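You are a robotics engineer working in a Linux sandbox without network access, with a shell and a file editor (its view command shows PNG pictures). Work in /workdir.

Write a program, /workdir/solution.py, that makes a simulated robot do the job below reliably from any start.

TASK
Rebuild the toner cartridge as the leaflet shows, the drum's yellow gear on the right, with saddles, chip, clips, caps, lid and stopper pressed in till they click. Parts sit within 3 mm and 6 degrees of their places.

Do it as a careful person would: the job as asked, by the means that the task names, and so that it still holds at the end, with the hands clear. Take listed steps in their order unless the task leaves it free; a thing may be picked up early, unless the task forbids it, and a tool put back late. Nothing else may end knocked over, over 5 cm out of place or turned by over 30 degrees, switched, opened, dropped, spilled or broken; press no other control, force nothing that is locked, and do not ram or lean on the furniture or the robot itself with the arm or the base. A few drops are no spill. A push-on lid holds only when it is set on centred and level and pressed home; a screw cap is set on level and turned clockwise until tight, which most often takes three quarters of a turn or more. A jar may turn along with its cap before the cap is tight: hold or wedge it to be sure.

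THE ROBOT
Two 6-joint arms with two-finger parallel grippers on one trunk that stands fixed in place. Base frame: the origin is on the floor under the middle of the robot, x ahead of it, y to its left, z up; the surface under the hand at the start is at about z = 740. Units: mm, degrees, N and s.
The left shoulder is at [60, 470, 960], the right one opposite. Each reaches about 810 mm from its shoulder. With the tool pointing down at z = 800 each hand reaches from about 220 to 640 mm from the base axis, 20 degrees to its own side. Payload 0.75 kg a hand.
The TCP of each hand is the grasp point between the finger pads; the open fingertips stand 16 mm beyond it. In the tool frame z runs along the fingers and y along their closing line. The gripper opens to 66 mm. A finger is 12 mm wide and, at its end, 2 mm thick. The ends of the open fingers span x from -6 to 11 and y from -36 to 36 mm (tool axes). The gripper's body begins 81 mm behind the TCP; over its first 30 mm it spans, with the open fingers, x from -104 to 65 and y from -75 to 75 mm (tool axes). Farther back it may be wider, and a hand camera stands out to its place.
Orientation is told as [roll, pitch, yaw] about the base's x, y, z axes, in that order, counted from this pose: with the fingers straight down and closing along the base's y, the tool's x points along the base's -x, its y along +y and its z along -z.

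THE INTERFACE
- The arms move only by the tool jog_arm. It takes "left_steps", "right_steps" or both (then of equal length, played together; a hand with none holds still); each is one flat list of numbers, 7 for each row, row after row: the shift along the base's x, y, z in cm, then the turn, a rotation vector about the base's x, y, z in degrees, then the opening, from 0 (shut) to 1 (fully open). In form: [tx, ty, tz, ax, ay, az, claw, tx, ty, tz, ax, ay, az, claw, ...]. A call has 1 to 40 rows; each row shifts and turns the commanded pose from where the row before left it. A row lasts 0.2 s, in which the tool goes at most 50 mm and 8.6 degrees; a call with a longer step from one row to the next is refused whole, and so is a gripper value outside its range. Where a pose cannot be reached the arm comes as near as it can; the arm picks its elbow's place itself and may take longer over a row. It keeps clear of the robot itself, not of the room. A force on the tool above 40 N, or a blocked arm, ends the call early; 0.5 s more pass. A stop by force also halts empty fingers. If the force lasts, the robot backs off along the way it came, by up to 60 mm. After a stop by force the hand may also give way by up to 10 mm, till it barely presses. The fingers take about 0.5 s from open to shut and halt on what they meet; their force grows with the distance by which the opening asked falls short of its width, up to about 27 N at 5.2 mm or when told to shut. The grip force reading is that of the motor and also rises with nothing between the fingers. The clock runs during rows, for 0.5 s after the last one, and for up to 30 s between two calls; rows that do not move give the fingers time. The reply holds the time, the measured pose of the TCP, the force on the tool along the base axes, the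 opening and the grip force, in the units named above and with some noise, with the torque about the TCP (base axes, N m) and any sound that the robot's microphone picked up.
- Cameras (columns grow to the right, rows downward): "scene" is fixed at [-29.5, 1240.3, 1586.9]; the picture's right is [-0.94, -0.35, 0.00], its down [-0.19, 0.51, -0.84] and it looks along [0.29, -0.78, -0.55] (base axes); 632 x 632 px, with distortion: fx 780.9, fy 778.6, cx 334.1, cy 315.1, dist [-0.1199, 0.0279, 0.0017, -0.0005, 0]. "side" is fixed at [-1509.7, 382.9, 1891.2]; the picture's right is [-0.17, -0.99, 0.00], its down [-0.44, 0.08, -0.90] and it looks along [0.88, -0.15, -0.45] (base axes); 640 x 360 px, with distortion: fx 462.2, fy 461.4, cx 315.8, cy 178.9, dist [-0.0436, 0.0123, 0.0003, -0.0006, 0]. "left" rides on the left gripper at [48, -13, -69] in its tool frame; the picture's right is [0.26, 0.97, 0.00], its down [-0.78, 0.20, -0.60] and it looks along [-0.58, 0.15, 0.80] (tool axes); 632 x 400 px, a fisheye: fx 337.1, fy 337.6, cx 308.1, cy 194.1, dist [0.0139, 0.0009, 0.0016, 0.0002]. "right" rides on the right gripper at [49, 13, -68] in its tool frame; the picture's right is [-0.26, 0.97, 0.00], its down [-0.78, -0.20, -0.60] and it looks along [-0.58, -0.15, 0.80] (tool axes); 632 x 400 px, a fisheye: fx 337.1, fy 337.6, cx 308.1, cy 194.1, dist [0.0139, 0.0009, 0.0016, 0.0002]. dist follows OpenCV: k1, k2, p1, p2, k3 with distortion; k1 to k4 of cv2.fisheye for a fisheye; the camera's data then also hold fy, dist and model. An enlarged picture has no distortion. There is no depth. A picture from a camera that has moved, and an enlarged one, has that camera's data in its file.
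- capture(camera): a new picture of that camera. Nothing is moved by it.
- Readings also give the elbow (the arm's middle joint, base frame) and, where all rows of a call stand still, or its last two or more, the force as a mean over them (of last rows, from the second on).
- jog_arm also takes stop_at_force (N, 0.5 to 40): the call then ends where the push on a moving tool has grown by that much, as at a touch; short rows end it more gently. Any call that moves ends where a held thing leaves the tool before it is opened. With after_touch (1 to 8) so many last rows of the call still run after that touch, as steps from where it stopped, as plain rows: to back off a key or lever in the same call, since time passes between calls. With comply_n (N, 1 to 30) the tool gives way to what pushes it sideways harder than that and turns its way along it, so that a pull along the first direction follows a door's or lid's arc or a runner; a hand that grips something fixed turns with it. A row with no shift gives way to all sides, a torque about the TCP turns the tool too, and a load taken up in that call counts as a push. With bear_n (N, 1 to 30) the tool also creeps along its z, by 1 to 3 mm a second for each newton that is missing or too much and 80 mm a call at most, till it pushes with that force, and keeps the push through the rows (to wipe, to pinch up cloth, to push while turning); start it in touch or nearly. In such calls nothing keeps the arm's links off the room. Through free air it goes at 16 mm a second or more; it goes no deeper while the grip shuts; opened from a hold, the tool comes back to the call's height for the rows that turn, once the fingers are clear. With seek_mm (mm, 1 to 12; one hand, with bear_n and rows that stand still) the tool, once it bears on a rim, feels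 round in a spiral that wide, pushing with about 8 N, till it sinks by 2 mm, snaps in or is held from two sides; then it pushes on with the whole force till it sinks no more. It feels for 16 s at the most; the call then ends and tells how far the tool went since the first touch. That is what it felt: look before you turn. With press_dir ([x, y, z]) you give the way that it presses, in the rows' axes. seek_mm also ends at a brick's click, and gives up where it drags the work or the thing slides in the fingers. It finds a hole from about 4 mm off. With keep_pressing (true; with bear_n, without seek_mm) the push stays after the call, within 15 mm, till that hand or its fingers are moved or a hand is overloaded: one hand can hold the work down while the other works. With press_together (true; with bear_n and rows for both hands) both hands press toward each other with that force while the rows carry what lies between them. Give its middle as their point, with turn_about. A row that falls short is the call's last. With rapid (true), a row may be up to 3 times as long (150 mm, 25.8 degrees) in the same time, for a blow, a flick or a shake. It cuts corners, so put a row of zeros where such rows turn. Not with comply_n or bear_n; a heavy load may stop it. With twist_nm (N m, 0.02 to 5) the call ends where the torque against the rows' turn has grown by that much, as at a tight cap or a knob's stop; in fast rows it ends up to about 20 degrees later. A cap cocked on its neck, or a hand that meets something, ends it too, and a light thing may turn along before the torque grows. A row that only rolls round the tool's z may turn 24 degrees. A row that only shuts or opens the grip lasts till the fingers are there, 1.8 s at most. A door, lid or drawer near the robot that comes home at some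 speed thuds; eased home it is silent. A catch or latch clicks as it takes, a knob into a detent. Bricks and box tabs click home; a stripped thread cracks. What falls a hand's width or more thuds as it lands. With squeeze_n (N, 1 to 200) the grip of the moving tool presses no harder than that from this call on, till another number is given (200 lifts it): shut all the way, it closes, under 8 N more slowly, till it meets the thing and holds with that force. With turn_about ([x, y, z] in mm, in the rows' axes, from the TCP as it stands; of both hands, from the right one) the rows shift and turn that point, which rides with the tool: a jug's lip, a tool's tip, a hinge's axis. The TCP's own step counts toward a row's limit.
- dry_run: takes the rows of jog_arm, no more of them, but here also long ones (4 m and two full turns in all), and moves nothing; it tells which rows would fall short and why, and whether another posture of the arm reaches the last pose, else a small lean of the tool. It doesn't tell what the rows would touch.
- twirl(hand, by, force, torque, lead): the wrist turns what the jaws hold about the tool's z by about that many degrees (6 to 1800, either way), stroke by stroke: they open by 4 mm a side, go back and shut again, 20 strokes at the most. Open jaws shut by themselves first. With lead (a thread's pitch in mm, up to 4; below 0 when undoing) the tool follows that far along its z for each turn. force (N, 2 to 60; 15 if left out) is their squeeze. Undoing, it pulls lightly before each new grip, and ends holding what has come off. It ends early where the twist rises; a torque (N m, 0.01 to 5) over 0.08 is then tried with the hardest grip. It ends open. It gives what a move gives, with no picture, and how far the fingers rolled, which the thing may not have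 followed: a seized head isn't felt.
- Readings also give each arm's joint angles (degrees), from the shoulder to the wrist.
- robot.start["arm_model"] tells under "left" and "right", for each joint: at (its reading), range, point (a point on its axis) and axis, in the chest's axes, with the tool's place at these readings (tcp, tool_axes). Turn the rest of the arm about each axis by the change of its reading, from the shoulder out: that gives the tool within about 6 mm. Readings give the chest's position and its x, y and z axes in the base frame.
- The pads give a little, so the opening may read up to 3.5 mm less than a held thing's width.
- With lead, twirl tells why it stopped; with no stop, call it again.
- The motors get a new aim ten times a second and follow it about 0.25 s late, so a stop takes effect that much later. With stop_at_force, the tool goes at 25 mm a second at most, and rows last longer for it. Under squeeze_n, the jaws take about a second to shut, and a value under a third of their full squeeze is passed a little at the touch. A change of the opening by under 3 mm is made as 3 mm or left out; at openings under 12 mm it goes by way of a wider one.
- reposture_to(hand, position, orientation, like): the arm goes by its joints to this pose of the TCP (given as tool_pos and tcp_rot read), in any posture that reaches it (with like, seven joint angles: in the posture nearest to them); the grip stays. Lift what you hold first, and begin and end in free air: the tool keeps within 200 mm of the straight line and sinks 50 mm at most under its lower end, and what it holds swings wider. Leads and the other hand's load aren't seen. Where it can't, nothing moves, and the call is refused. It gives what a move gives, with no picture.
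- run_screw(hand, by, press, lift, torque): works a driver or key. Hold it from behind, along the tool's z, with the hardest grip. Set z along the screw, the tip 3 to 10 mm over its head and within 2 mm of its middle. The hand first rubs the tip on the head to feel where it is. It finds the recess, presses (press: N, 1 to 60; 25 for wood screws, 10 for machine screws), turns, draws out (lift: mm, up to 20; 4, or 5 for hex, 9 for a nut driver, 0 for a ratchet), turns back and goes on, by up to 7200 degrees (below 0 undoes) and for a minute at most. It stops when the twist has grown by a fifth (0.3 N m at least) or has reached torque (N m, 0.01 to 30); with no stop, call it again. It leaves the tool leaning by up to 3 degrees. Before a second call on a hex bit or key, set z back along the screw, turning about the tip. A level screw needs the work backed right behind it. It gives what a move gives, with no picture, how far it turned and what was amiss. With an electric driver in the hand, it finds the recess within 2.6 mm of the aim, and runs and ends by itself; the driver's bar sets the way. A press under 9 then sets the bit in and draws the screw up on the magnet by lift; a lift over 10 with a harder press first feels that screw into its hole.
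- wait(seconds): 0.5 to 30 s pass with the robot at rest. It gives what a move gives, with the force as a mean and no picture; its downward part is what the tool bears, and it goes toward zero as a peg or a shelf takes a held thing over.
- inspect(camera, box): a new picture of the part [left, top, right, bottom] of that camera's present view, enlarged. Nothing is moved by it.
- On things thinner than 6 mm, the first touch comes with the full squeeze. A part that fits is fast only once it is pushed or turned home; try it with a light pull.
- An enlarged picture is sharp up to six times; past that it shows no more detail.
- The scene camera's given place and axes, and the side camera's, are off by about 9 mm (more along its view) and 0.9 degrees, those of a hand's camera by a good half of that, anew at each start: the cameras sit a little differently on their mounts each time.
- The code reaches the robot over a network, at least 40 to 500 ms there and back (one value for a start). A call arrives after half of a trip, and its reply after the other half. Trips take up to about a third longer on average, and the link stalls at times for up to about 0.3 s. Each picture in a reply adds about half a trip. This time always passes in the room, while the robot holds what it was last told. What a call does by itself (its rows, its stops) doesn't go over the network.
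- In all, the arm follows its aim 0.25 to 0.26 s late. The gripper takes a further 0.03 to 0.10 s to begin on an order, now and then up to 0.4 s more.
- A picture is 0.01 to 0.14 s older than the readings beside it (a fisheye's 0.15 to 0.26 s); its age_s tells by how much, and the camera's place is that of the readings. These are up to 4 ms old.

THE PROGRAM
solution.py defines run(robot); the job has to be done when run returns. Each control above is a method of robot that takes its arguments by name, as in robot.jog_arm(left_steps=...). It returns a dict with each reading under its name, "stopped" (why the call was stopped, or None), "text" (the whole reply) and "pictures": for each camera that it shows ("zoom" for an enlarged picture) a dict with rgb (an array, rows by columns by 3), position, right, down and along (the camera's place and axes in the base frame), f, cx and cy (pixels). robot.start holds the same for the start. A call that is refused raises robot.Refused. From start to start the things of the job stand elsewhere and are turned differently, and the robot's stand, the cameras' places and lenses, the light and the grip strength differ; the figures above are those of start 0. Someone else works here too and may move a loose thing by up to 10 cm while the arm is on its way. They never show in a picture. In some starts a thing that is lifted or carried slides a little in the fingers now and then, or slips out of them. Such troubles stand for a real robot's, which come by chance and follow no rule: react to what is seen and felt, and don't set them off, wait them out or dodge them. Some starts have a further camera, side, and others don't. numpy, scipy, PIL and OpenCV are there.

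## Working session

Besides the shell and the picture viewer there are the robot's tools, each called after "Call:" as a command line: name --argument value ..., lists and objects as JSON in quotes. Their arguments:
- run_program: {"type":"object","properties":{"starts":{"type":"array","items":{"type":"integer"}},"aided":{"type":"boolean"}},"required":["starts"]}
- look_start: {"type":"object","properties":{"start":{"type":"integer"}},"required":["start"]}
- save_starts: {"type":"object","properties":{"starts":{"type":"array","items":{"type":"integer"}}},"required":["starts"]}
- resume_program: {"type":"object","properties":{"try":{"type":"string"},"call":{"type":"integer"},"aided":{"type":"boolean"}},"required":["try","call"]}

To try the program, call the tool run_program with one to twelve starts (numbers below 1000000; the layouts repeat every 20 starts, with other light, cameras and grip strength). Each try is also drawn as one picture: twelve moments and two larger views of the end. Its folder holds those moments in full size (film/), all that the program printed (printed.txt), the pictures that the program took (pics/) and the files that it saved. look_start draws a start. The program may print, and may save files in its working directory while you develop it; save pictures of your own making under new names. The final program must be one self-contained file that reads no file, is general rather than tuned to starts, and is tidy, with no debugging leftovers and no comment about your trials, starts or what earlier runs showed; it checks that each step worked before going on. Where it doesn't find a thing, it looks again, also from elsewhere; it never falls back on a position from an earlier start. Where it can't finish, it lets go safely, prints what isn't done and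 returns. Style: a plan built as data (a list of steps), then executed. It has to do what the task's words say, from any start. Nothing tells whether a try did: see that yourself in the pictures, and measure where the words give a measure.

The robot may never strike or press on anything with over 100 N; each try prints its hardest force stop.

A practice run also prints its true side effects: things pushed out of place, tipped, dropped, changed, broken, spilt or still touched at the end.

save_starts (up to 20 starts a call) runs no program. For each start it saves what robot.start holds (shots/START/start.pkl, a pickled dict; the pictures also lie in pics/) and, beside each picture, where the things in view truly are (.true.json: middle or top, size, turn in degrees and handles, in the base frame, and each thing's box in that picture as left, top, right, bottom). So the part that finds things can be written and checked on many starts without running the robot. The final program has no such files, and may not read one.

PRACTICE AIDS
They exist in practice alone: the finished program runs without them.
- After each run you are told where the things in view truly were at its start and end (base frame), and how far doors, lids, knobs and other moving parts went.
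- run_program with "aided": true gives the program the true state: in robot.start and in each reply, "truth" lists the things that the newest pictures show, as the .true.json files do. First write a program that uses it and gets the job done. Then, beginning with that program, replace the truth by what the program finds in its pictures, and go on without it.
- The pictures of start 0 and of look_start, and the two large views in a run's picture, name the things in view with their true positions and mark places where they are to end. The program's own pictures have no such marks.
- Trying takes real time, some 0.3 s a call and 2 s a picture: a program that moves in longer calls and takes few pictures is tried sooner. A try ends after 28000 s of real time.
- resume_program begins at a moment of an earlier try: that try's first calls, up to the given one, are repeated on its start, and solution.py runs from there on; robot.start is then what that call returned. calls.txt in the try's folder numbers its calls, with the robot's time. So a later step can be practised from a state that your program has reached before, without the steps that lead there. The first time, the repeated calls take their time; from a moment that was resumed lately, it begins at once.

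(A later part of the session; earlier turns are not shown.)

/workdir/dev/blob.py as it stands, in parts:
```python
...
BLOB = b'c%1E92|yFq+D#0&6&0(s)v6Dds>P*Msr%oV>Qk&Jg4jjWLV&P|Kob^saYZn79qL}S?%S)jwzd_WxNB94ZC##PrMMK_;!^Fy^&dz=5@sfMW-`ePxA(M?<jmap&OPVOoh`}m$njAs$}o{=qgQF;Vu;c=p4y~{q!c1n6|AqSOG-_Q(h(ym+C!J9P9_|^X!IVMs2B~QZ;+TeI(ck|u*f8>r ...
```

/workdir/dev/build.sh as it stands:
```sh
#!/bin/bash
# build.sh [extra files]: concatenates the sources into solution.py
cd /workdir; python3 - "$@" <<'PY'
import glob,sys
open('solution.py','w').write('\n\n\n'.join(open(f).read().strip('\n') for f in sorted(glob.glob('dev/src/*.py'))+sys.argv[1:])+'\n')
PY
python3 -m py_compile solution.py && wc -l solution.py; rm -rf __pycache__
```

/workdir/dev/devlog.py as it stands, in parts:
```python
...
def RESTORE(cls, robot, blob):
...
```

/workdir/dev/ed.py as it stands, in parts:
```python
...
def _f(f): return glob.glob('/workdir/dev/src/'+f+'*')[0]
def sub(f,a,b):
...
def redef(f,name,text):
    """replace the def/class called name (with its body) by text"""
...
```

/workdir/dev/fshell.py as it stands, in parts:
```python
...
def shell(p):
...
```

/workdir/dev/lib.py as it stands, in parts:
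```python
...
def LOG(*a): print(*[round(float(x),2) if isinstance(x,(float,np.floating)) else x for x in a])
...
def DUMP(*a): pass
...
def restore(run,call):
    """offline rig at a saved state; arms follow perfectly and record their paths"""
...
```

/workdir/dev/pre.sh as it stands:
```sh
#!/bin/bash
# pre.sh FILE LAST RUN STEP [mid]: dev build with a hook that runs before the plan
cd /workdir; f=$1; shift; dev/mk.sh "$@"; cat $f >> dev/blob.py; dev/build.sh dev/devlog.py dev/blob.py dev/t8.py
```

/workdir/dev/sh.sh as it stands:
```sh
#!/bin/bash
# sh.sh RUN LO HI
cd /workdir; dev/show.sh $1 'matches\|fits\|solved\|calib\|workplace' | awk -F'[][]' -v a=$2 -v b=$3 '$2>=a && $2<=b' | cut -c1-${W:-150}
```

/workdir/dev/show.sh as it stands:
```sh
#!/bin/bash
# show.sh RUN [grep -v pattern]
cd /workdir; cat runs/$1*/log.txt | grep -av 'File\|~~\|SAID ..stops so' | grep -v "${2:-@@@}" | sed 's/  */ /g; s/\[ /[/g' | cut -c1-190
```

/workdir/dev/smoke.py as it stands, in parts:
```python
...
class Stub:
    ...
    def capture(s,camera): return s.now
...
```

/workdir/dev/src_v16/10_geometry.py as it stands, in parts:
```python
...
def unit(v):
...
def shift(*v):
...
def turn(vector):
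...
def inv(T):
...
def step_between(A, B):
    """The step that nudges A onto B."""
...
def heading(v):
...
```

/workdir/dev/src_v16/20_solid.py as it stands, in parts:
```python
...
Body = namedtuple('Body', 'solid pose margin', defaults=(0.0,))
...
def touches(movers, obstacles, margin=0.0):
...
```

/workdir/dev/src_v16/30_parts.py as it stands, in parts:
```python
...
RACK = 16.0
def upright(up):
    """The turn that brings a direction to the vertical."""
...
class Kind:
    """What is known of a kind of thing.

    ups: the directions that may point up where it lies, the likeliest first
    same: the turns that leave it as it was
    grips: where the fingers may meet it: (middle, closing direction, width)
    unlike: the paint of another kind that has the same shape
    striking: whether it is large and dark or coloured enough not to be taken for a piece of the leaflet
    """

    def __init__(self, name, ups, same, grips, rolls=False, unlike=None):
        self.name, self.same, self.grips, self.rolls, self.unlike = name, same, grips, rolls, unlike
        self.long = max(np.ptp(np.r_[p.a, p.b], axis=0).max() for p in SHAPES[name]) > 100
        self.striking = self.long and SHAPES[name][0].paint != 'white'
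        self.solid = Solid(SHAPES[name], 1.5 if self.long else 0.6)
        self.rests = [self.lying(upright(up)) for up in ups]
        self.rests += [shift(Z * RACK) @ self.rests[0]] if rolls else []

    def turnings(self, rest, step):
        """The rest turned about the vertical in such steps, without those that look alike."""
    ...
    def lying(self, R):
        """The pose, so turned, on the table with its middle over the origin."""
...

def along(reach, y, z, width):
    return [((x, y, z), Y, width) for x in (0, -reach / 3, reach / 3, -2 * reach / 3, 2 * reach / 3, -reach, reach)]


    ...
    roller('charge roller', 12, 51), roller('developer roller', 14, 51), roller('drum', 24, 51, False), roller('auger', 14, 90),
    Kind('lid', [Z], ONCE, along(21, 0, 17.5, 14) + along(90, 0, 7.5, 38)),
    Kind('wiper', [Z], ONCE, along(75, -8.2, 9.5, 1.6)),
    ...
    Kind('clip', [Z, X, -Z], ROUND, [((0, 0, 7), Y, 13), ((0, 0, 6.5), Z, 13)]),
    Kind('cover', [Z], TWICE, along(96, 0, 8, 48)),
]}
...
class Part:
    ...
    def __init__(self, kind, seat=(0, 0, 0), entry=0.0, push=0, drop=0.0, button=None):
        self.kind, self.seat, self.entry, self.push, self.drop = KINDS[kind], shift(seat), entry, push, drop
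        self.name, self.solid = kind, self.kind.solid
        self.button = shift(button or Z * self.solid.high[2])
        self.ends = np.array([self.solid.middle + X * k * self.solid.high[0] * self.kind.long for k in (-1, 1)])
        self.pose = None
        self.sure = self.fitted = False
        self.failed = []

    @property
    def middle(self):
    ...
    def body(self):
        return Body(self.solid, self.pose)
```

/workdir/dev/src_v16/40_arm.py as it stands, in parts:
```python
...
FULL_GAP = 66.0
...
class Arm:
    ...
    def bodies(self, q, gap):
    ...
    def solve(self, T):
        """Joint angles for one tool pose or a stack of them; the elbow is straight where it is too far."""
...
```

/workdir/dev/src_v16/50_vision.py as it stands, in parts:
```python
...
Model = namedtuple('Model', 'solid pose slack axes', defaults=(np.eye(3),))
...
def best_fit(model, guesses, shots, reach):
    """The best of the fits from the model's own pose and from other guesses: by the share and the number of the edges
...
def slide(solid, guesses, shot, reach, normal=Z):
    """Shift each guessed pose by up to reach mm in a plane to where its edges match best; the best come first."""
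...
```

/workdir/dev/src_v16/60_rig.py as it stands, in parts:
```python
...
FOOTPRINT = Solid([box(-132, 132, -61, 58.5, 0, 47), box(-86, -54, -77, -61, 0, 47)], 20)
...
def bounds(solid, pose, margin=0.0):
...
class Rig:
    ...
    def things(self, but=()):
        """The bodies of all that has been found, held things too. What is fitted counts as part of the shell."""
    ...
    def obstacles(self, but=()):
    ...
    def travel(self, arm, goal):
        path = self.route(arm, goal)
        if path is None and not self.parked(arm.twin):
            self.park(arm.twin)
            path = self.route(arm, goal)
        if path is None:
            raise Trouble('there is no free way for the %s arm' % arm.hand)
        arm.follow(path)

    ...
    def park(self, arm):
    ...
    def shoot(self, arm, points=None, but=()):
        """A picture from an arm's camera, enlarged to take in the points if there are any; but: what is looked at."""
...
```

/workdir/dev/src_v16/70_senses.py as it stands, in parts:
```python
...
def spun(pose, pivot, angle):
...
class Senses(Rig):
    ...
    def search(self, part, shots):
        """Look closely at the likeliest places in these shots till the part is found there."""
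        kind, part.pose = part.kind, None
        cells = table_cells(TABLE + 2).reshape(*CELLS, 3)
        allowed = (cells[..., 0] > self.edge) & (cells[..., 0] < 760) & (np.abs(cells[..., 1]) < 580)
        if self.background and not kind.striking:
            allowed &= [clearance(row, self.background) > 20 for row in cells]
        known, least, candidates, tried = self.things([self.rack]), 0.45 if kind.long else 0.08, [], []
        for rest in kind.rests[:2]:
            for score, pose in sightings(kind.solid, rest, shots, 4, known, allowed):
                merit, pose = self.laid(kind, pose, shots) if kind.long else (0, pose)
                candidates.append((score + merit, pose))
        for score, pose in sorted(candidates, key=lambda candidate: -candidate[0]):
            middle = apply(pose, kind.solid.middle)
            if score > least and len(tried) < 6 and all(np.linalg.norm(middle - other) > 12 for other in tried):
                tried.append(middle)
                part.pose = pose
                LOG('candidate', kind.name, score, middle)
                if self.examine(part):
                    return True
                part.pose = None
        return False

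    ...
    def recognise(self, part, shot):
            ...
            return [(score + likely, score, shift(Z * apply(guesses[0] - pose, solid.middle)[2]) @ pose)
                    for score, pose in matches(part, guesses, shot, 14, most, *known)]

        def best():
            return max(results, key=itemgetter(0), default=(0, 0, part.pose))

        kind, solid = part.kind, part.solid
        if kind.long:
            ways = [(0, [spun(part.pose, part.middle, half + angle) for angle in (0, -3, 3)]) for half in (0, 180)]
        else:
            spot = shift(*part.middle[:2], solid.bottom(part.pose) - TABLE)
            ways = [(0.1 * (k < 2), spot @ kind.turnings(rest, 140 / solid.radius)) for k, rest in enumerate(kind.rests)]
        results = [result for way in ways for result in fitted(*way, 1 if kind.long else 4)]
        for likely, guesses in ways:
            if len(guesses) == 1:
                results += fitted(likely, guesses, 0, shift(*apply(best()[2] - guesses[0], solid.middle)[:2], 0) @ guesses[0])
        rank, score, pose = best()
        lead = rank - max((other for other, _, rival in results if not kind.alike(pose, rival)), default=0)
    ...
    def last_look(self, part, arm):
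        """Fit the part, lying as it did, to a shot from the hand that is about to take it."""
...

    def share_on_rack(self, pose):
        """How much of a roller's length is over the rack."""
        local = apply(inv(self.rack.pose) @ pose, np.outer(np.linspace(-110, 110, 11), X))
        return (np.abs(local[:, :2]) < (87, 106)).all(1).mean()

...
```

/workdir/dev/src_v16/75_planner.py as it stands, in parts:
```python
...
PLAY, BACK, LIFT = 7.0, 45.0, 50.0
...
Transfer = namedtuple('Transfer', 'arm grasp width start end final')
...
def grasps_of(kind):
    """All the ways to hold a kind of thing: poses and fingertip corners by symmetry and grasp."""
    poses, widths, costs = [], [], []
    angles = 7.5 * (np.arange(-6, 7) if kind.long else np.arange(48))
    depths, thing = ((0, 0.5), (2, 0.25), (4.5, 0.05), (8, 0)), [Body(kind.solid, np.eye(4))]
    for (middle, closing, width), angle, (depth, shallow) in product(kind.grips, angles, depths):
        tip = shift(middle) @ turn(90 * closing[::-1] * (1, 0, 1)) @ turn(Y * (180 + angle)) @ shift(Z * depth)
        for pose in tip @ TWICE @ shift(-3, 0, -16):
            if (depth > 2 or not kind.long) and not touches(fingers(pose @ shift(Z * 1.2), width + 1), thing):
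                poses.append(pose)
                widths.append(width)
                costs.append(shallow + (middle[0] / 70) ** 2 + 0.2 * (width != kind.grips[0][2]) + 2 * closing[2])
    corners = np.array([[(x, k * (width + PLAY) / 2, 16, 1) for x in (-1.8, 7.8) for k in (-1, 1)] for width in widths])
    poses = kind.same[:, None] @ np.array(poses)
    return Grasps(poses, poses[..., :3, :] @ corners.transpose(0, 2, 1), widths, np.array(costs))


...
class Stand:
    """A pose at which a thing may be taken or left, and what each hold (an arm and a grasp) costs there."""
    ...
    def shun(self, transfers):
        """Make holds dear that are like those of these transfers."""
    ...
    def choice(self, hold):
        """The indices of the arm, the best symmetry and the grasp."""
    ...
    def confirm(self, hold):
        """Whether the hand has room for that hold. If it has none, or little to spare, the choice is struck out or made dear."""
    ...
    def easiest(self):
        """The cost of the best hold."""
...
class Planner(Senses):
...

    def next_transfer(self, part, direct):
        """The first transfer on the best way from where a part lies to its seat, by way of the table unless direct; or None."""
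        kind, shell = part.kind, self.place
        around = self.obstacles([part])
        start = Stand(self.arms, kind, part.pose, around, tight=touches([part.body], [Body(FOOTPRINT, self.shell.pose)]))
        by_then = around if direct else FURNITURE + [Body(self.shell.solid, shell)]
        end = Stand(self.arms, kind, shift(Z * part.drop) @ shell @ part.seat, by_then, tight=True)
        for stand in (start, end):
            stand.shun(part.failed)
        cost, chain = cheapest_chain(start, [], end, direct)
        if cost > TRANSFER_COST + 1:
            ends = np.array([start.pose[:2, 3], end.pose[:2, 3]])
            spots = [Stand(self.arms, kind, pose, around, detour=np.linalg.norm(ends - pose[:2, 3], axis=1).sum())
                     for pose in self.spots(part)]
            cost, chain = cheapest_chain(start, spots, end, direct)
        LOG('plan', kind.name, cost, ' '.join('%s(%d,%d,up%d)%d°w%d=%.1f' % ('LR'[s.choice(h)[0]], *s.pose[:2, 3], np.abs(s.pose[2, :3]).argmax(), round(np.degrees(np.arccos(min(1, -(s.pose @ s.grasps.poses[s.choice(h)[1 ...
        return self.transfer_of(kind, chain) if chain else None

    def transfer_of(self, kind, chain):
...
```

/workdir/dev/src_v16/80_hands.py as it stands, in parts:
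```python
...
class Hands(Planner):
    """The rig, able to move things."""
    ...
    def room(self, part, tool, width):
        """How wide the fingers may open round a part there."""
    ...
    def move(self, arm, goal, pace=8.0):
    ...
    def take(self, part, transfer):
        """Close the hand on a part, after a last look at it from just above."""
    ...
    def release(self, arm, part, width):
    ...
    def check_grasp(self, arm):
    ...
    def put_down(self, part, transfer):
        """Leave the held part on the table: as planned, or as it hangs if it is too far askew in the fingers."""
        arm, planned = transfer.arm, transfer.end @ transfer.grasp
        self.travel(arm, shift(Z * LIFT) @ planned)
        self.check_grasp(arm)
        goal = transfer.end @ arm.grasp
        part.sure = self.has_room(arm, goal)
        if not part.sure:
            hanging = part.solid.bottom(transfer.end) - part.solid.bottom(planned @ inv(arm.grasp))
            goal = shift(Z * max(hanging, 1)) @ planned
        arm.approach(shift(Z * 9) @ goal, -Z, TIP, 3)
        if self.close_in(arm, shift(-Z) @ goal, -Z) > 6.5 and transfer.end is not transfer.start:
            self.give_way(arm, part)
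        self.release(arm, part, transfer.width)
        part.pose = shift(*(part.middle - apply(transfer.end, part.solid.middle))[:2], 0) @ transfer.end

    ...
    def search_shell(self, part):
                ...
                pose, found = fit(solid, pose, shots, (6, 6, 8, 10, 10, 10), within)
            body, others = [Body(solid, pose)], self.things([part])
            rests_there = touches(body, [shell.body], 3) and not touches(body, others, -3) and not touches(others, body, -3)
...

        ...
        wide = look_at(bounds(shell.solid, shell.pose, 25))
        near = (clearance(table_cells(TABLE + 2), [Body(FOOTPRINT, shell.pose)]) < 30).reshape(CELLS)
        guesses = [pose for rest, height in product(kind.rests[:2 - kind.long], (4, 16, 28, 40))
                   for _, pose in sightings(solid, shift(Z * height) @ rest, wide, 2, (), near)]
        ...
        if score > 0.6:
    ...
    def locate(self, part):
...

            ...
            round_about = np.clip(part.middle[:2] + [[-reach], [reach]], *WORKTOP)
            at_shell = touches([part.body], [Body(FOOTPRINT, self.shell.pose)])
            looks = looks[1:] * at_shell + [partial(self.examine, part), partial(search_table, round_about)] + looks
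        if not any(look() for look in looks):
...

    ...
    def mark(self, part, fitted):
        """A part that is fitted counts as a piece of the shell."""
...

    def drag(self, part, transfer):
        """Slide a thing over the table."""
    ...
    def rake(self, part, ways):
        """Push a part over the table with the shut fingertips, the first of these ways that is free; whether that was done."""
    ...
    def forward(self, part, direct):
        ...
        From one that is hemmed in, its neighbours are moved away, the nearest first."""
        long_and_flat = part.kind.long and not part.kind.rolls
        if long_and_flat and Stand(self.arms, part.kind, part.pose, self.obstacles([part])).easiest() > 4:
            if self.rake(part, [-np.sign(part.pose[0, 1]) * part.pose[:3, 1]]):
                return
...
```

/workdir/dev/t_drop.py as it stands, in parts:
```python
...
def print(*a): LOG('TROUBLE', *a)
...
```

View /workdir/dev/m.png

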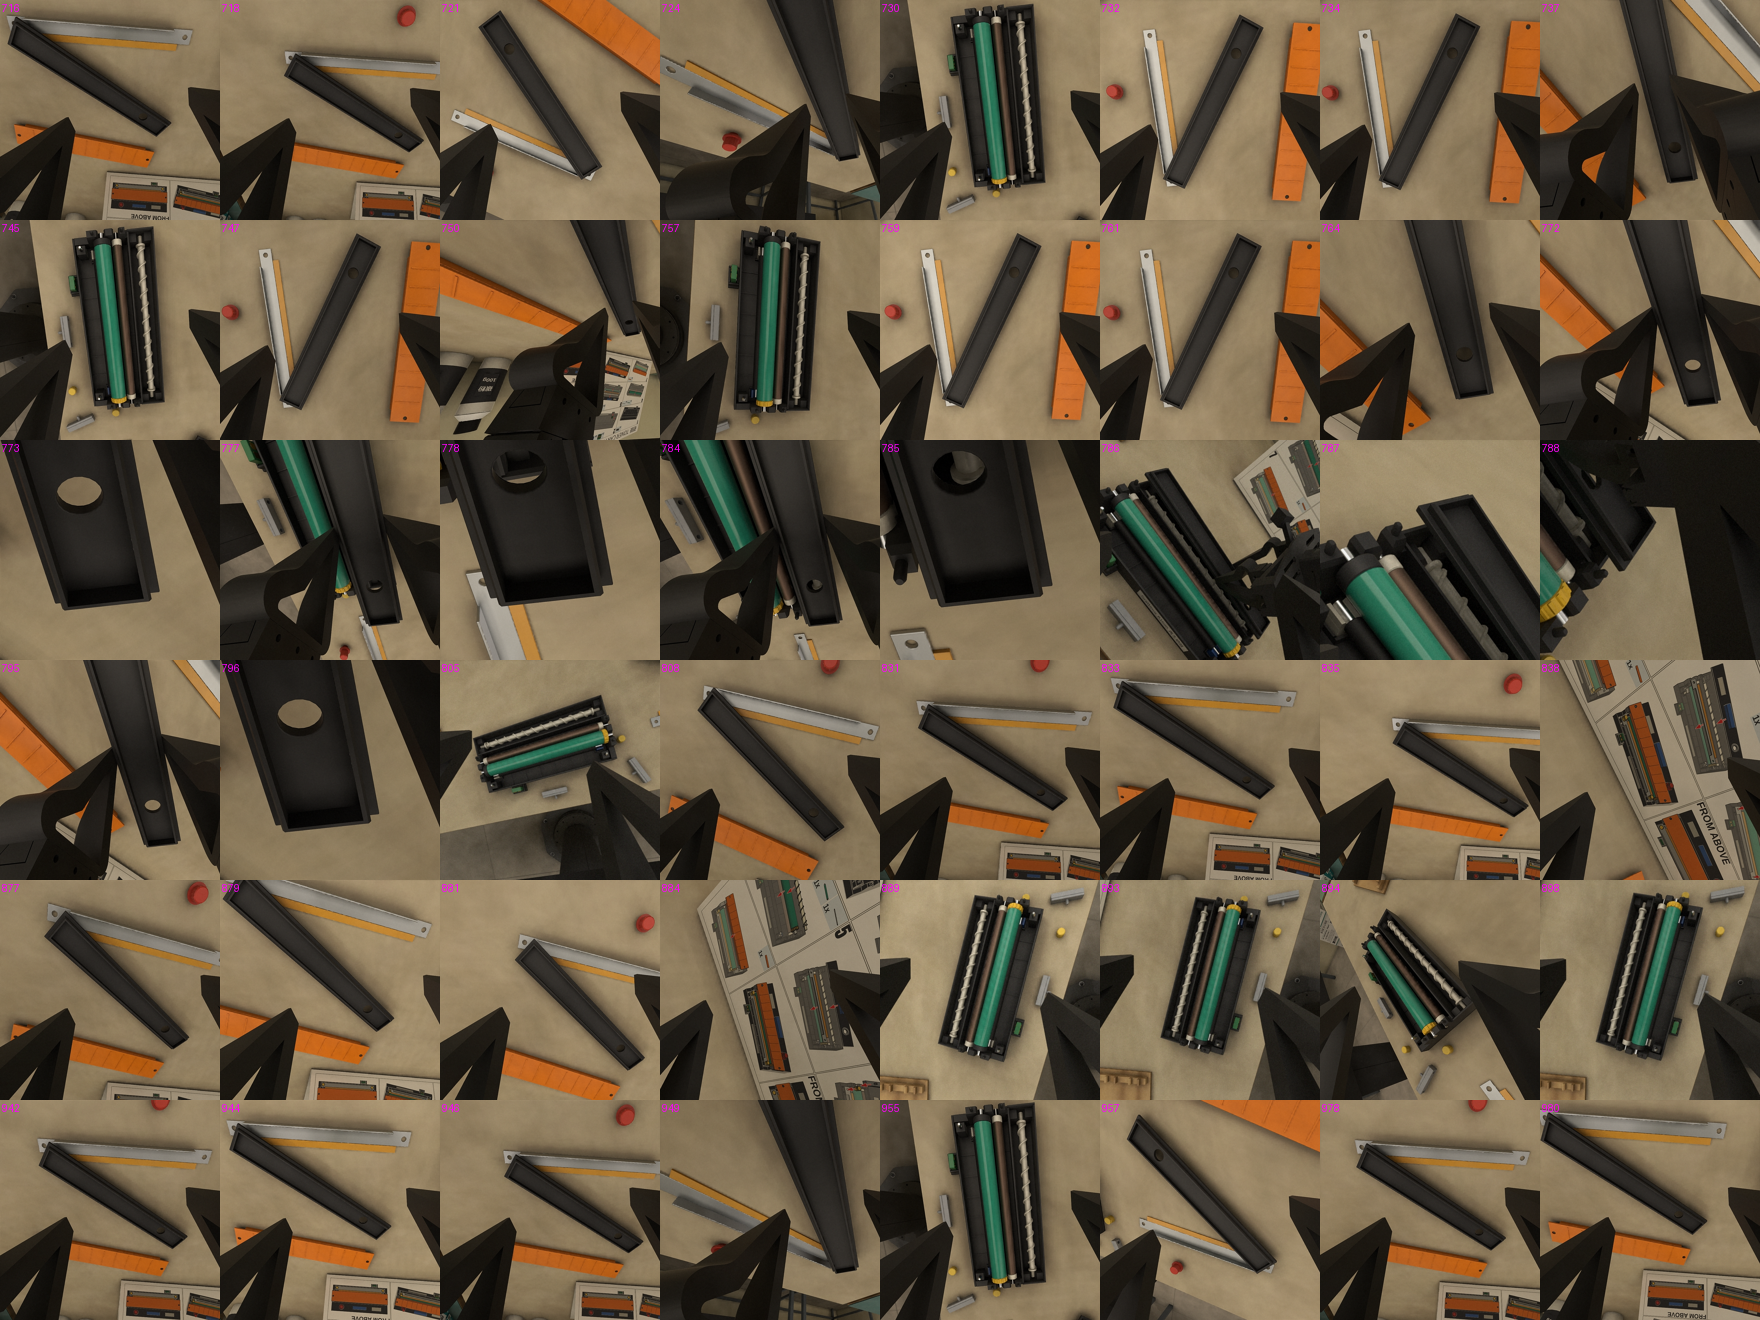

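```bash
cd /workdir; export OMP_NUM_THREADS=1 OPENBLAS_NUM_THREADS=1; cat dev/ed.py; sed -n '/^def touches/,/^def /p' dev/src/20_solid.py; grep -n "^def \|^class \|^Model" dev/src/50_vision.py; sed -n '/^def best_fit/,/^def slide/p;/^def sightings/,/^def table_edge/p' dev/src/50_vision.py; cat > /tmp/e.py <<'E'
exec(open('/workdir/dev/ed.py').read())
sub('30',"""    striking: whether""","""    upsets: the directions that may point up only after a fall, so that it has to be passed from hand to hand
    striking: whether""")
sub('30',"rolls=False, unlike=None):","rolls=False, unlike=None, upsets=()):")
sub('30',"""        self.rests += [shift(Z * RACK) @ self.rests[0]] if rolls else []
""","""        self.rests += [shift(Z * RACK) @ self.rests[0]] if rolls else []
        self.upsets = [self.lying(upright(up)) for up in upsets]
""")
sub('30',"""def along(reach, y, z, width):
    return [((x, y, z), Y, width)""","""def along(reach, y, z, width, closing=Y):
    return [((x, y, z), closing, width)""")
sub('30',"along(21, 0, 17.5, 14) + along(90, 0, 7.5, 38)),","along(21, 0, 17.5, 14) + along(90, 0, 7.5, 38) + along(45, 15, 4.5, 9, Z), upsets=[-Z, Y - Z]),")
sub('30',"along(96, 0, 8, 48)),","along(96, 0, 8, 48) + along(48, 22, 4.75, 9.5, Z), upsets=[-Z, Y]),")
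sub('75',"closing[::-1] * (1, 0, 1)","closing[::-1] * (-1, 0, 1)")
E
python3 /tmp/e.py
```

```text
import glob
def _f(f): return glob.glob('/workdir/dev/src/'+f+'*')[0]
def sub(f,a,b):
    f=_f(f); s=open(f).read(); assert s.count(a)==1,(f,a,s.count(a)); open(f,'w').write(s.replace(a,b))
def redef(f,name,text):
    """replace the def/class called name (with its body) by text"""
    import re
    f=_f(f); L=open(f).read().split('\n'); idx=[i for i,l in enumerate(L) if re.match(r'\s*(def|class) '+name+r'\b',l)]; assert len(idx)==1,(name,idx)
    i=idx[0]; ind=len(L[i])-len(L[i].lstrip()); j=i+1
    while j<len(L) and (not L[j].strip() or len(L[j])-len(L[j].lstrip())>ind): j+=1
    while not L[j-1].strip(): j-=1
    new=text.strip('\n').split('\n') if text.strip() else []
    open(f,'w').write('\n'.join(L[:i]+new+L[j+(0 if new else 1):]))
def touches(movers, obstacles, margin=0.0):
    for mover in movers:
        centre = apply(mover.pose, mover.solid.middle)
        for solid, pose, own_margin in obstacles:
            near, back = margin + mover.margin + own_margin, inv(pose)
            spot = apply(back, centre)
            if np.linalg.norm(spot - np.clip(spot, solid.low, solid.high)) < mover.solid.radius + near:
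                points = apply(back @ mover.pose, mover.solid.probes)
                points = points[((points > solid.low - near) & (points < solid.high + near)).all(1)]
                if len(points) and solid.depth(points).min() < near:
                    return True
    return False
12:def tone(rgb):
17:def exposed(paint, light):
23:def strictness(paint):
30:def lighting(rgb):
43:def shrunk(image, times):
47:def pixels(lens, local):
57:class View:
86:class Shot(View):
157:def in_line(eye, points, centre, radius):
163:def moved_about(pose, pivot, step):
168:Model = namedtuple('Model', 'solid pose slack axes', defaults=(np.eye(3),))
172:def edge_terms(shot, points, along, pose, reach, pivots):
186:def fit_all(models, shots, reach, loose=False):
222:def fit(solid, pose, shots, slack, reach):
226:def distance(solid, a, b):
231:def best_fit(model, guesses, shots, reach):
244:def slide(solid, guesses, shot, reach, normal=Z):
271:def table_cells(height):
275:def chart(shots, height, paints, known=()):
296:def table_edge(shots):
310:def sightings(solid, rest, shots, count, known=(), allowed=True):
def best_fit(model, guesses, shots, reach):
    """The best of the fits from the model's own pose and from other guesses: by the share and the number of the edges
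    that were found, by the colours, and by how near it stays to the model's pose."""
    def merit(pose, found):
        shown = sum(len(shot.edges(model.solid, pose, 900)[0]) for shot in shots)
        colours = np.mean([shot.colour_match(model.solid, pose) for shot in shots])
        return found + 0.1 * np.log(shown + 1) + 0.25 * colours - min(0.012 * distance(model.solid, pose, model.pose), 0.08)

    fits = [fit_all([model._replace(pose=pose)], shots, reach)[0] for pose in [model.pose, *guesses]]
    LOG('      fits', np.array([found for _, found in fits]))
    return max(fits, key=lambda result: merit(*result)) if len(fits) > 1 else fits[0]


def slide(solid, guesses, shot, reach, normal=Z):
def sightings(solid, rest, shots, count, known=(), allowed=True):
    """The poses at which the shots look most like this solid in this rest, with their scores."""
    eye = apply(inv(rest), Z * 1e4)
    top = np.flatnonzero(((solid.normals @ rest[2, :3]) > 0.6) & solid.paints.astype(bool))
    top = top[~solid.hides(eye, solid.skin[top])]
    points, paints = apply(rest, solid.skin[top]), solid.paints[top]
    names, areas = np.unique(paints, return_counts=True)
    shares = areas ** 0.3 / (areas ** 0.3).sum()
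    samples = [(name, p[:2], share / min(area, 40)) for name, area, share in zip(names, areas, shares)
               for p in points[paints == name][np.random.default_rng(0).permutation(area)[:40]]]
    half = np.abs(apply(rest, solid.corners)[:, :2]).max(0) + 9
    samples += [(names[areas.argmax()], half * (s, k)[::order], -1 / 40)
                for s in np.linspace(-1, 1, 10) for k in (-1, 1) for order in (1, -1)]
    pad = int(np.linalg.norm(half) / CELL) + 2
    maps = {name: np.pad(m, pad) for name, m in chart(shots, points[:, 2].mean() - 2, names, known).items()}
    best, yaws = np.full(CELLS, -1.0, 'f4'), np.zeros(CELLS)
    for yaw in np.arange(0, 360, np.clip(400 / solid.radius, 3, 45)):
        score, R = np.zeros(CELLS, 'f4'), turn(Z * yaw)[:2, :2]
        for name, point, weight in samples:
            i, j = (R @ point / CELL).round().astype(int) + pad
            score += np.float32(weight) * maps[name][i:i + CELLS[0], j:j + CELLS[1]]
        yaws[score > best] = yaw
        best = np.maximum(best, score)
    found, best = [], np.where(allowed, best, -1)
    for _ in range(count):
        i, j = np.unravel_index(best.argmax(), CELLS)
        found.append((best[i, j], shift(*(CORNER + CELL * np.array([i, j])), 0) @ turn(Z * yaws[i, j]) @ rest))
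        cv2.circle(best, (int(j), int(i)), int(min(half.max(), 40) / CELL), -1, -1)
    return found
```

```bash
cd /workdir; export OMP_NUM_THREADS=1 OPENBLAS_NUM_THREADS=1; cat > /tmp/e.py <<'E'
exec(open('/workdir/dev/ed.py').read())
sub('30',"along(21, 0, 17.5, 14) + along(90, 0, 7.5, 38) + along(45, 15, 4.5, 9, Z), upsets=[-Z, Y - Z]),",
 "along(21, 0, 17.5, 14) + along(90, 0, 7.5, 38) + along(90, 0, 6.5, 38, -Y)\n         + along(60, 15, 4.5, 9, -Z), upsets=[-Z, Y - Z]),")
sub('30',"along(96, 0, 8, 48) + along(48, 22, 4.75, 9.5, Z), upsets=[-Z, Y]),","along(96, 0, 8, 48) + along(96, 0, 1.5, 48, -Y) + along(48, 21, 4.75, 9.5, -Z), upsets=[-Z, Y]),")
sub('30',"    grips: where the fingers may meet it: (middle, closing direction, width)\n","    grips: where the fingers may meet it: (middle, closing direction, width); from below if that direction is -Y\n")
sub('30',"        self.sure = self.fitted = False\n        self.failed = []\n","        self.sure = self.fitted = self.fallen = False\n        self.failed = []\n")
sub('30',"""        return Body(self.solid, self.pose)""","""        return Body(self.solid, self.pose)

    @property
    def upsets(self):
        return self.kind.upsets if self.fallen else []""")
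sub('75',"""        tip = shift(middle) @ turn(90 * closing[::-1] * (-1, 0, 1)) @ turn(Y * (180 + angle)) @ shift(Z * depth)
""","""        way = turn(Z * 90 * closing[0]) @ turn(X * heading(closing[1:]))
        tip = shift(middle) @ way @ turn(Y * (180 + angle)) @ shift(Z * depth)
""")
sub('75',"+ 2 * closing[2])","+ 2 * abs(closing[2]))")
sub('75',"""        start = Stand(self.arms, kind, part.pose, around, tight=touches([part.body], [Body(FOOTPRINT, self.shell.pose)]))
""","""        start = Stand(self.arms, kind, part.pose, around, tight=self.at_shell(part))
""")
sub('75',"""    def next_transfer(self""","""    def at_shell(self, part):
        return touches([part.body], [Body(FOOTPRINT, self.shell.pose)])

    def next_transfer(self""")
sub('80',"""            at_shell = touches([part.body], [Body(FOOTPRINT, self.shell.pose)])
            looks = looks[1:] * at_shell + [""","""            looks = looks[1:] * self.at_shell(part) + [""")
f=_f('75'); s=open(f).read().rstrip('\n')+'''

    def handover(self, part):
        """Two transfers that set a part the right way up: one hand holds it up in the air, and the other takes it from there
        to the table. None if there are no such."""
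        kind, around = part.kind, self.obstacles([part])
        start = Stand(self.arms, kind, part.pose, around, tight=self.at_shell(part))
        spots = [Stand(self.arms, kind, pose, around) for pose in self.spots(part)]
        start.shun(part.failed)
        for _ in range(6):
            if spots and start.easiest() < np.inf:
                first = self.transfer_of(kind, [(start, start.best.argmin())] * 2)._replace(final=False)
                if transfers := self.meeting(part, first, spots, around):
                    return transfers
                start.shun([first] * 2)

    def meeting(self, part, first, spots, around):
        """Where in the air the first transfer is best ended, and the other arm's from there to one of the spots; or None."""
        def strain(arm, tools):
            return arm.strain(tools) + 0.3 * arm.strain(tools @ shift(-Z * BACK))

        def clash(pose, second):
            giver, taker, giver_back, taker_back = (
                t.arm.bodies(t.arm.solve(pose @ t.grasp @ shift(-Z * back)), FULL_GAP if back else t.width + 12)
                for back in (0, BACK) for t in (first, second))
            load = [Body(part.solid, pose)]
            return (touches(giver, taker, 5) or touches(giver_back, taker, 35) or touches(giver, taker_back, 35)
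                    or touches(load, giver[2:] + taker[2:], 2) or touches(load + giver + taker + taker_back, around, 25))

        aloft = np.array([shift(self.random.uniform((300, -150, 920), (480, 150, 1100))) @ turn(vector)
                          for vector in np.degrees(Rotation.random(20000, random_state=0).as_rotvec())])
        aloft = aloft[strain(first.arm, aloft @ first.grasp) < 3][:1500]
        taker, grasps = first.arm.twin, spots[0].grasps
        holds = np.arange(len(grasps.widths)) + len(grasps.widths) * self.arms.index(taker)
        onward = np.min([spot.best[holds] for spot in spots], 0)
        costs = np.array([strain(taker, aloft @ grasp) + cost if cost < np.inf else np.full(len(aloft), cost)
                          for grasp, cost in zip(grasps.poses[0], onward)]) + strain(first.arm, aloft @ first.grasp)
        options = sorted((row[k], hold, k) for hold, row in zip(holds, costs) for k in np.argsort(row)[:3] if row[k] < 9)
        for _, hold, k in options:
            end = min(spots, key=lambda spot: spot.best[hold])
            second = self.transfer_of(part.kind, [(end, hold)] * 2)._replace(final=False)
            second = second._replace(grasp=grasps.poses[0, end.choice(hold)[2]], end=end.pose @ part.kind.same[end.choice(hold)[1]])
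            if not clash(aloft[k], second) and end.confirm(hold):
                LOG('handover', _, first.arm.hand, first.grasp[:3, 2:].T.ravel(), second.grasp[:3, 2:].T.ravel(), aloft[k][:3, 3], first.arm.solve(aloft[k] @ first.grasp), taker.solve(aloft[k] @ second.grasp))
                return first._replace(end=aloft[k]), second._replace(start=second.end)
'''
open(f,'w').write(s)
sub('80',"""        self.park(arm.twin)
        arm.opening, part.sure = self.room(part, planned @ grasp, transfer.width), False
        self.travel(arm, planned @ grasp @ shift(-Z * BACK))
        self.last_look(part, arm)
""","""        if not arm.twin.held:
            self.park(arm.twin)
        arm.opening, part.sure = self.room(part, planned @ grasp, transfer.width), False
        self.travel(arm, planned @ grasp @ shift(-Z * BACK))
        (self.look_across if arm.twin.held else self.last_look)(part, arm)
""")
sub('70',"""    def share_on_rack(self""",'''    def look_across(self, part, arm):
        """Fit a part that the other hand holds out to a shot from the hand that is about to take it."""
        shot = self.shoot(arm, bounds(part.solid, part.pose, 14))
        beside = slide(part.solid, [part.pose], shot, 9, unit(part.middle - shot.eye))
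        pose, found = best_fit(Model(part.solid, part.pose, (4, 4, 4, 2, 2, 2)), beside, [shot], 3)
        LOG('  look across', found, step_between(part.pose, pose))
        DUMP('recognise', (part.name, shot, part.pose, pose))
        if found > 0.5:
            part.pose, arm.twin.grasp = pose, inv(pose) @ arm.twin.tool

    def share_on_rack(self''')
sub('80',"""    def drag(self""",'''    def turn_over(self, part, first, second):
        """Pass a part from hand to hand and lay it down the right way up."""
        self.lift(part, first)
        self.travel(first.arm, first.end @ first.arm.grasp)
        self.things()
        self.take(part, second)
        self.under_way = part, second
        self.release(first.arm, part, first.width)
        self.park(first.arm)
        self.put_down(part, second)
        self.under_way, part.sure = None, False

    def drag(self''')
redef('80','convey','''
    def lift(self, part, transfer):
        self.under_way = part, transfer
        self.take(part, transfer)
        self.move(transfer.arm, shift(Z * LIFT) @ transfer.arm.tool, 6)
        self.check_grasp(transfer.arm)

    def convey(self, part, transfer):
        """Lift a thing and leave it in its seat or on the table."""
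        self.lift(part, transfer)
        (self.insert if transfer.final else self.put_down)(part, transfer)
        self.under_way = None
''')
sub('80',"""        long_and_flat = part.kind.long and not part.kind.rolls
""","""        if part.upsets and part.pose[2, 2] < 0.5 and (transfers := self.handover(part)):
            self.turn_over(part, *transfers)
            return
        long_and_flat = part.kind.long and not part.kind.rolls
""")
sub('80',"""            if self.rake(part, [-np.sign(part.pose[0, 1]) * part.pose[:3, 1]]):""","""            across = unit(np.cross(Z, part.pose[:3, 0]))
            if self.rake(part, [-np.sign(across[0]) * across]):""")
sub('80',"""                self.release(arm, part, transfer.width)
                part.pose = part.pose if""","""                part.fallen |= arm.gap < 0.5
                self.release(arm, part, transfer.width)
                part.pose = part.pose if""")
sub('80',"product(kind.rests[:2 - kind.long], (4, 16, 28, 40))","product(kind.rests[:2 - kind.long] + part.upsets, (4, 16, 28, 40))")
sub('70',"for rest in kind.rests[:2]:","for rest in kind.rests[:2] + part.upsets:")
sub('70',"""            ways = [(0, [spun(part.pose, part.middle, half + angle) for angle in (0, -3, 3)]) for half in (0, 180)]
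""","""            spot = shift(*part.middle[:2], 0) @ turn(Z * heading(part.pose[:, 0]))
            poses = [part.pose] + [spot @ rest for rest in part.upsets and kind.rests + part.upsets]
            ways = [(0, [spun(pose, part.middle, half + angle) for angle in (0, -3, 3)]) for pose in poses for half in (0, 180)]
""")
E
python3 /tmp/e.py; grep -n "def heading" -A3 dev/src/10_geometry.py; python3 dev/smoke.py x | tail -3; grep -a 'STATE \(9\|16\)$' runs/059*/log.txt | head -20; cat > /tmp/t.py <<'E'
exec(open('/workdir/dev/lib.py').read())
import re
for run in sorted(glob.glob('/workdir/runs/059*'))[:2]:
  for step,k in ((9,7),(16,14)):
    c=int(re.search(r'\[(\d+)\] STATE %d\n'%step,open(run+'/log.txt').read()).group(1))
    r=restore(run.split('/')[-1],c); p=r.parts[k]; p.fallen=True; base=p.pose; mid=p.middle
    for rest in p.upsets:
        p.pose=shift(*mid[:2],0)@turn(Z*heading(base[:,0]))@rest
        t=time.time(); h=r.handover(p); print(run[-3:],p.name,mid,rest[2,:3],bool(h),round(time.time()-t,1))
E
python3 /tmp/t.py
```

```text
65:def heading(v):
66-    return np.degrees(np.arctan2(v[1], v[0]))
67-
runs/059_start147/log.txt:[618] STATE 9
runs/059_start147/log.txt:[893] STATE 16
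runs/059_start156/log.txt:[508] STATE 9
runs/059_start156/log.txt:[842] STATE 16
runs/059_start157/log.txt:[613] STATE 9
runs/059_start157/log.txt:[913] STATE 16
runs/059_start159/log.txt:[621] STATE 9
runs/059_start159/log.txt:[897] STATE 16
runs/059_start160/log.txt:[593] STATE 9
runs/059_start160/log.txt:[935] STATE 16
runs/059_start161/log.txt:[565] STATE 9
runs/059_start161/log.txt:[906] STATE 16
runs/059_start168/log.txt:[624] STATE 9
runs/059_start168/log.txt:[927] STATE 16
runs/059_start170/log.txt:[648] STATE 9
runs/059_start170/log.txt:[906] STATE 16
runs/059_start178/log.txt:[637] STATE 9
runs/059_start178/log.txt:[904] STATE 16
handover 1.27 right [ 0.  -0.   1.   3.   0.  -1.5] [-0.38  0.   -0.92  7.17  0.   26.98] [ 339.43 -134.39 1047.86] [  23.85   27.06  105.17   97.41  104.49 -124.83] [66.13 25.69 68.32 -4.71 33.6  12.81]
147 lid [ 417.93 -251.33  750.65] [ 0.  0. -1.] True 1.6
handover 1.15 right [ 0.13 -0.99 -0.   -4.48 26.01  4.5 ] [-0.13  0.   -0.99 58.53 -0.   19.29] [ 386.14  118.04 1071.99] [55.13 28.17 61.35 28.97 38.92 50.49] [38.9  -5.2  99.31 27.53 61.72 13.23]
147 lid [ 417.93 -251.33  750.65] [ 0.    0.71 -0.71] True 2.1
handover 1.43 right [  0.  -0.   1.   3.   0. -10.] [  0.26   0.    -0.97 -37.87  -0.    18.33] [ 465.19  -68.16 1096.81] [ 23.77  47.24  55.3   99.39  98.4  108.37] [ 45.19  27.72  59.3   38.4   34.78 -10.66]
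147 cover [ 512.84 -293.44  744.89] [ 0.  0. -1.] True 1.2
handover 1.08 right [ 0.   -1.   -0.    3.   29.    4.75] [-0.26  0.   -0.97 64.08 -0.   19.88] [ 386.14  118.04 1071.99] [  58.82   25.2    66.52   14.3    31.4  -115.96] [ 41.4  -10.14 106.09  24.53  51.71  16.19]
147 cover [ 512.84 -293.44  744.89] [0. 1. 0.] True 1.2
handover 1.18 right [ 0.  -0.   1.   3.   0.  -1.5] [  0.38   0.    -0.92 -14.17  -0.    26.98] [ 406.93 -120.37 1076.46] [21.42 26.29 95.19 98.04 92.05 51.23] [ 56.29  27.12  63.85  19.46  31.24 -31.01]
156 lid [ 571.97 -286.97  750.4 ] [ 0.  0. -1.] True 1.3
156 lid [ 571.97 -286.97  750.4 ] [ 0.    0.71 -0.71] False 0.4
handover 1.34 right [  0.  -0.   1.   3.   0. -10.] [  0.38   0.    -0.92 -39.17  -0.    17.48] [ 406.93 -120.37 1076.46] [20.33 26.36 95.33 97.46 93.   51.15] [ 57.01  30.3   54.13  15.53  37.26 -26.3 ]
156 cover [ 499.55 -322.33  744.63] [ 0.  0. -1.] True 1.0
handover 1.0 right [ 0.   -1.   -0.    3.   29.    4.75] [-0.26  0.   -0.97 64.08 -0.   19.88] [ 345.98  -58.05 1093.78] [  54.92   -6.6   101.74    3.38   33.2  -116.18] [62.49  6.4  90.59 13.99 33.1  34.78]
156 cover [ 499.55 -322.33  744.63] [0. 1. 0.] True 1.2
```

```bash
cd /workdir; cat > /tmp/e.py <<'E'
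exec(open('/workdir/dev/ed.py').read())
sub('75',"""            second = self.transfer_of(part.kind, [(end, hold)] * 2)._replace(final=False)
            second = second._replace(grasp=grasps.poses[0, end.choice(hold)[2]], end=end.pose @ part.kind.same[end.choice(hold)[1]])
""","""            _, s, g = end.choice(hold)
            second = Transfer(taker, grasps.poses[0, g], grasps.widths[g], *[end.pose @ part.kind.same[s]] * 2, False)
""")
sub('75',"second._replace(start=second.end)","second")
sub('75',"LOG('handover', _, ","LOG('handover', ")
E
python3 /tmp/e.py; cat > dev/h2.py <<'E'
def PRE(r):
    k = FALLEN
    if not BLOB:
        for p in r.parts[:k]:
            r.mark(p, True); r.sounds += ['snap'] * (p.push > 0)
    r.parts[k].fallen = True
    search = Hands.search
    Hands.search = lambda s, part, shots: part.fitted or search(s, part, shots)
E
(echo 'FALLEN = 7'; cat dev/h2.py) > /tmp/h.py; dev/pre.sh /tmp/h.py 9; awk '$1>600 && $4=="capture"' runs/071_start194/calls.txt | head -4; awk '$1>880 && $4=="capture"' runs/070_start185/calls.txt | head -3;  sed -n '886,912p' runs/070_start185/calls.txt | tr '\n' ';'
```

```text
2373 solution.py
2382 solution.py
614 2311.1 s capture
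616 2317.3 s capture
618 2323.6 s capture
620 2331.2 s capture
891 3068.8 s capture
894 3083.1 s capture
898 3102.5 s capture
886 3048.6 s inspect;887 3049.1 s inspect;888 3058.5 s jog_arm;889 3058.8 s inspect;890 3068.5 s jog_arm;891 3068.8 s capture;892 3077.9 s jog_arm;893 3082.8 s jog_arm;894 3083.1 s capture;895 3093.2 s jog_arm;896 3095.8 s jog_arm;897 3102.2 s jog_arm;898 3102.5 s capture;899 3107.3 s jog_arm;900 3107.5 s capture;901 3116.6 s jog_arm;902 3123.6 s jog_arm;903 3132.6 s jog_arm;904 3140.0 s jog_arm;905 3140.3 s capture;906 3148.1 s jog_arm;907 3148.4 s capture;908 3157.4 s jog_arm;909 3157.7 s capture;910 3166.7 s jog_arm;911 3170.3 s jog_arm;912 3181.2 s jog_arm;
```

Call:
resume_program --try "runs/071_start194" --call 614

```text
start 194: the program crashed; ended at 2312 s after 0 calls; force stops 0; side effects: none; picture: runs/072_start194/film.png
truly, at the start (base frame, mm): cartridge shell middle [559.0, 19.0, 763.0], turned -70.0 degrees; charge roller middle [493.0, 311.0, 762.0], turned -74.0 degrees; toner auger middle [543.0, 325.0, 763.0], turned -74.0 degrees; developer roller middle [593.0, 339.0, 763.0], turned -74.0 degrees; imaging drum middle [643.0, 353.0, 768.0], turned -74.0 degrees; drum wiper middle [425.0, -326.0, 746.0], turned -88.0 degrees; drum cover middle [629.0, -349.0, 745.0], turned -97.0 degrees; white roller saddle middle [421.0, 148.0, 747.0], turned -99.0 degrees; wiper clip middle [409.0, 19.0, 746.0], turned -57.0 degrees; bearing cap middle [345.0, 23.0, 746.0], turned 125.0 degrees; blue roller saddle middle [390.0, 105.0, 746.0], turned -43.0 degrees; wiper clip middle [400.0, -145.0, 746.0], turned 7.0 degrees; bearing cap middle [333.0, -159.0, 746.0], turned 111.0 degrees; counter chip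 middle [402.0, -25.0, 751.0], turned -77.0 degrees; hopper lid middle [508.0, -358.0, 750.0], turned 76.0 degrees; hopper stopper middle [357.0, -290.0, 750.0], turned 24.0 degrees
truly, at the end (base frame, mm): cartridge shell middle [413.0, 7.0, 763.0], turned -88.0 degrees; charge roller middle [394.0, 7.0, 756.0], turned 92.0 degrees; toner auger middle [462.0, 9.0, 756.0], turned 92.0 degrees; developer roller middle [426.0, 7.0, 767.0], turned -88.0 degrees; imaging drum middle [405.0, 6.0, 772.0], turned -88.0 degrees; drum wiper middle [425.0, -326.0, 746.0], turned -88.0 degrees; drum cover middle [629.0, -349.0, 745.0], turned -97.0 degrees; white roller saddle middle [391.0, 114.0, 751.0], turned 91.0 degrees; wiper clip middle [327.0, -100.0, 746.0], turned 91.0 degrees; bearing cap middle [325.0, 2.0, 746.0], turned -179.0 degrees; blue roller saddle middle [397.0, -102.0, 751.0], turned 91.0 degrees; wiper clip middle [400.0, -145.0, 746.0], turned 7.0 degrees; bearing cap middle [333.0, -159.0, 746.0], turned 111.0 degrees; counter chip middle [351.0, 75.0, 755.0], turned 90.0 degrees; hopper lid middle [496.0, -324.0, 750.0], turned 60.0 degrees; hopper stopper middle [357.0, -290.0, 750.0], turned 24.0 degrees
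Traceback (most recent call last):
  File "solution.py", line 2370, in run
    r, first = RESTORE(Hands, robot, zlib.decompress(base64.b85decode(BLOB))) if BLOB else (Hands(robot, leaflet()), 0)
                                                                                            ~~~~~^^^^^^^^^^^^^^^^^^
  File "solution.py", line 962, in __init__
    self.arms = [Arm(robot, hand, self.sounds) for hand in ('left', 'right')]
                 ~~~^^^^^^^^^^^^^^^^^^^^^^^^^^
  File "solution.py", line 447, in __init__
    self.lens = robot.start['pictures'][hand]
                ~~~~~~~~~~~~~~~~~~~~~~~^^^^^^
KeyError: 'right'
```

```bash
cd /workdir; W=190 dev/sh.sh 072_start194 0 3000 | grep -a 'plan\|TROUBLE\|take\|gripped\|in shell\|pressed\|recognise lid\|END\|CRASH\|handover\|across\|in hand\|STATE [29]\|last look' | head -50
```

```text
cat: 'runs/072_start194*/log.txt': No such file or directory
```

```bash
cd /workdir; python3 - <<'E'
s=open('dev/t8.py').read()
s=s.replace("    r, first = RESTORE","    if not BLOB and 'FALLEN' in globals(): robot.start = dict(robot.start, pictures={h: robot.capture(camera=h)['pictures'][h] for h in ('left', 'right')})\n    r, first = RESTORE")
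open('dev/t8.py','w').write(s)
E
dev/pre.sh /tmp/h.py 9
```

```text
2374 solution.py
2383 solution.py
```

Call:
resume_program --try "runs/071_start194" --call 614

```text
start 194: the program ran to its end; ended at 3306 s after 228 calls; force stops 0; side effects: none; picture: runs/073_start194/film.png
truly, at the start (base frame, mm): cartridge shell middle [559.0, 19.0, 763.0], turned -70.0 degrees; charge roller middle [493.0, 311.0, 762.0], turned -74.0 degrees; toner auger middle [543.0, 325.0, 763.0], turned -74.0 degrees; developer roller middle [593.0, 339.0, 763.0], turned -74.0 degrees; imaging drum middle [643.0, 353.0, 768.0], turned -74.0 degrees; drum wiper middle [425.0, -326.0, 746.0], turned -88.0 degrees; drum cover middle [629.0, -349.0, 745.0], turned -97.0 degrees; white roller saddle middle [421.0, 148.0, 747.0], turned -99.0 degrees; wiper clip middle [409.0, 19.0, 746.0], turned -57.0 degrees; bearing cap middle [345.0, 23.0, 746.0], turned 125.0 degrees; blue roller saddle middle [390.0, 105.0, 746.0], turned -43.0 degrees; wiper clip middle [400.0, -145.0, 746.0], turned 7.0 degrees; bearing cap middle [333.0, -159.0, 746.0], turned 111.0 degrees; counter chip middle [402.0, -25.0, 751.0], turned -77.0 degrees; hopper lid middle [508.0, -358.0, 750.0], turned 76.0 degrees; hopper stopper middle [357.0, -290.0, 750.0], turned 24.0 degrees
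truly, at the end (base frame, mm): cartridge shell middle [410.0, 9.0, 763.0], turned -88.0 degrees; charge roller middle [392.0, 9.0, 756.0], turned 92.0 degrees; toner auger middle [459.0, 11.0, 756.0], turned 92.0 degrees; developer roller middle [424.0, 9.0, 767.0], turned -88.0 degrees; imaging drum middle [403.0, 8.0, 772.0], turned -88.0 degrees; drum wiper middle [424.0, -326.0, 746.0], turned -88.0 degrees; drum cover middle [629.0, -349.0, 745.0], turned -97.0 degrees; white roller saddle middle [389.0, 116.0, 751.0], turned 92.0 degrees; wiper clip middle [327.0, -100.0, 746.0], turned 91.0 degrees; bearing cap middle [325.0, 2.0, 746.0], turned -179.0 degrees; blue roller saddle middle [395.0, -100.0, 751.0], turned 91.0 degrees; wiper clip middle [400.0, -145.0, 746.0], turned 7.0 degrees; bearing cap middle [333.0, -159.0, 746.0], turned 111.0 degrees; counter chip middle [349.0, 77.0, 755.0], turned 90.0 degrees; hopper lid middle [459.0, 10.0, 777.0], turned -88.0 degrees; hopper stopper middle [357.0, -290.0, 750.0], turned 24.0 degrees
The cartridge is rebuilt.
```

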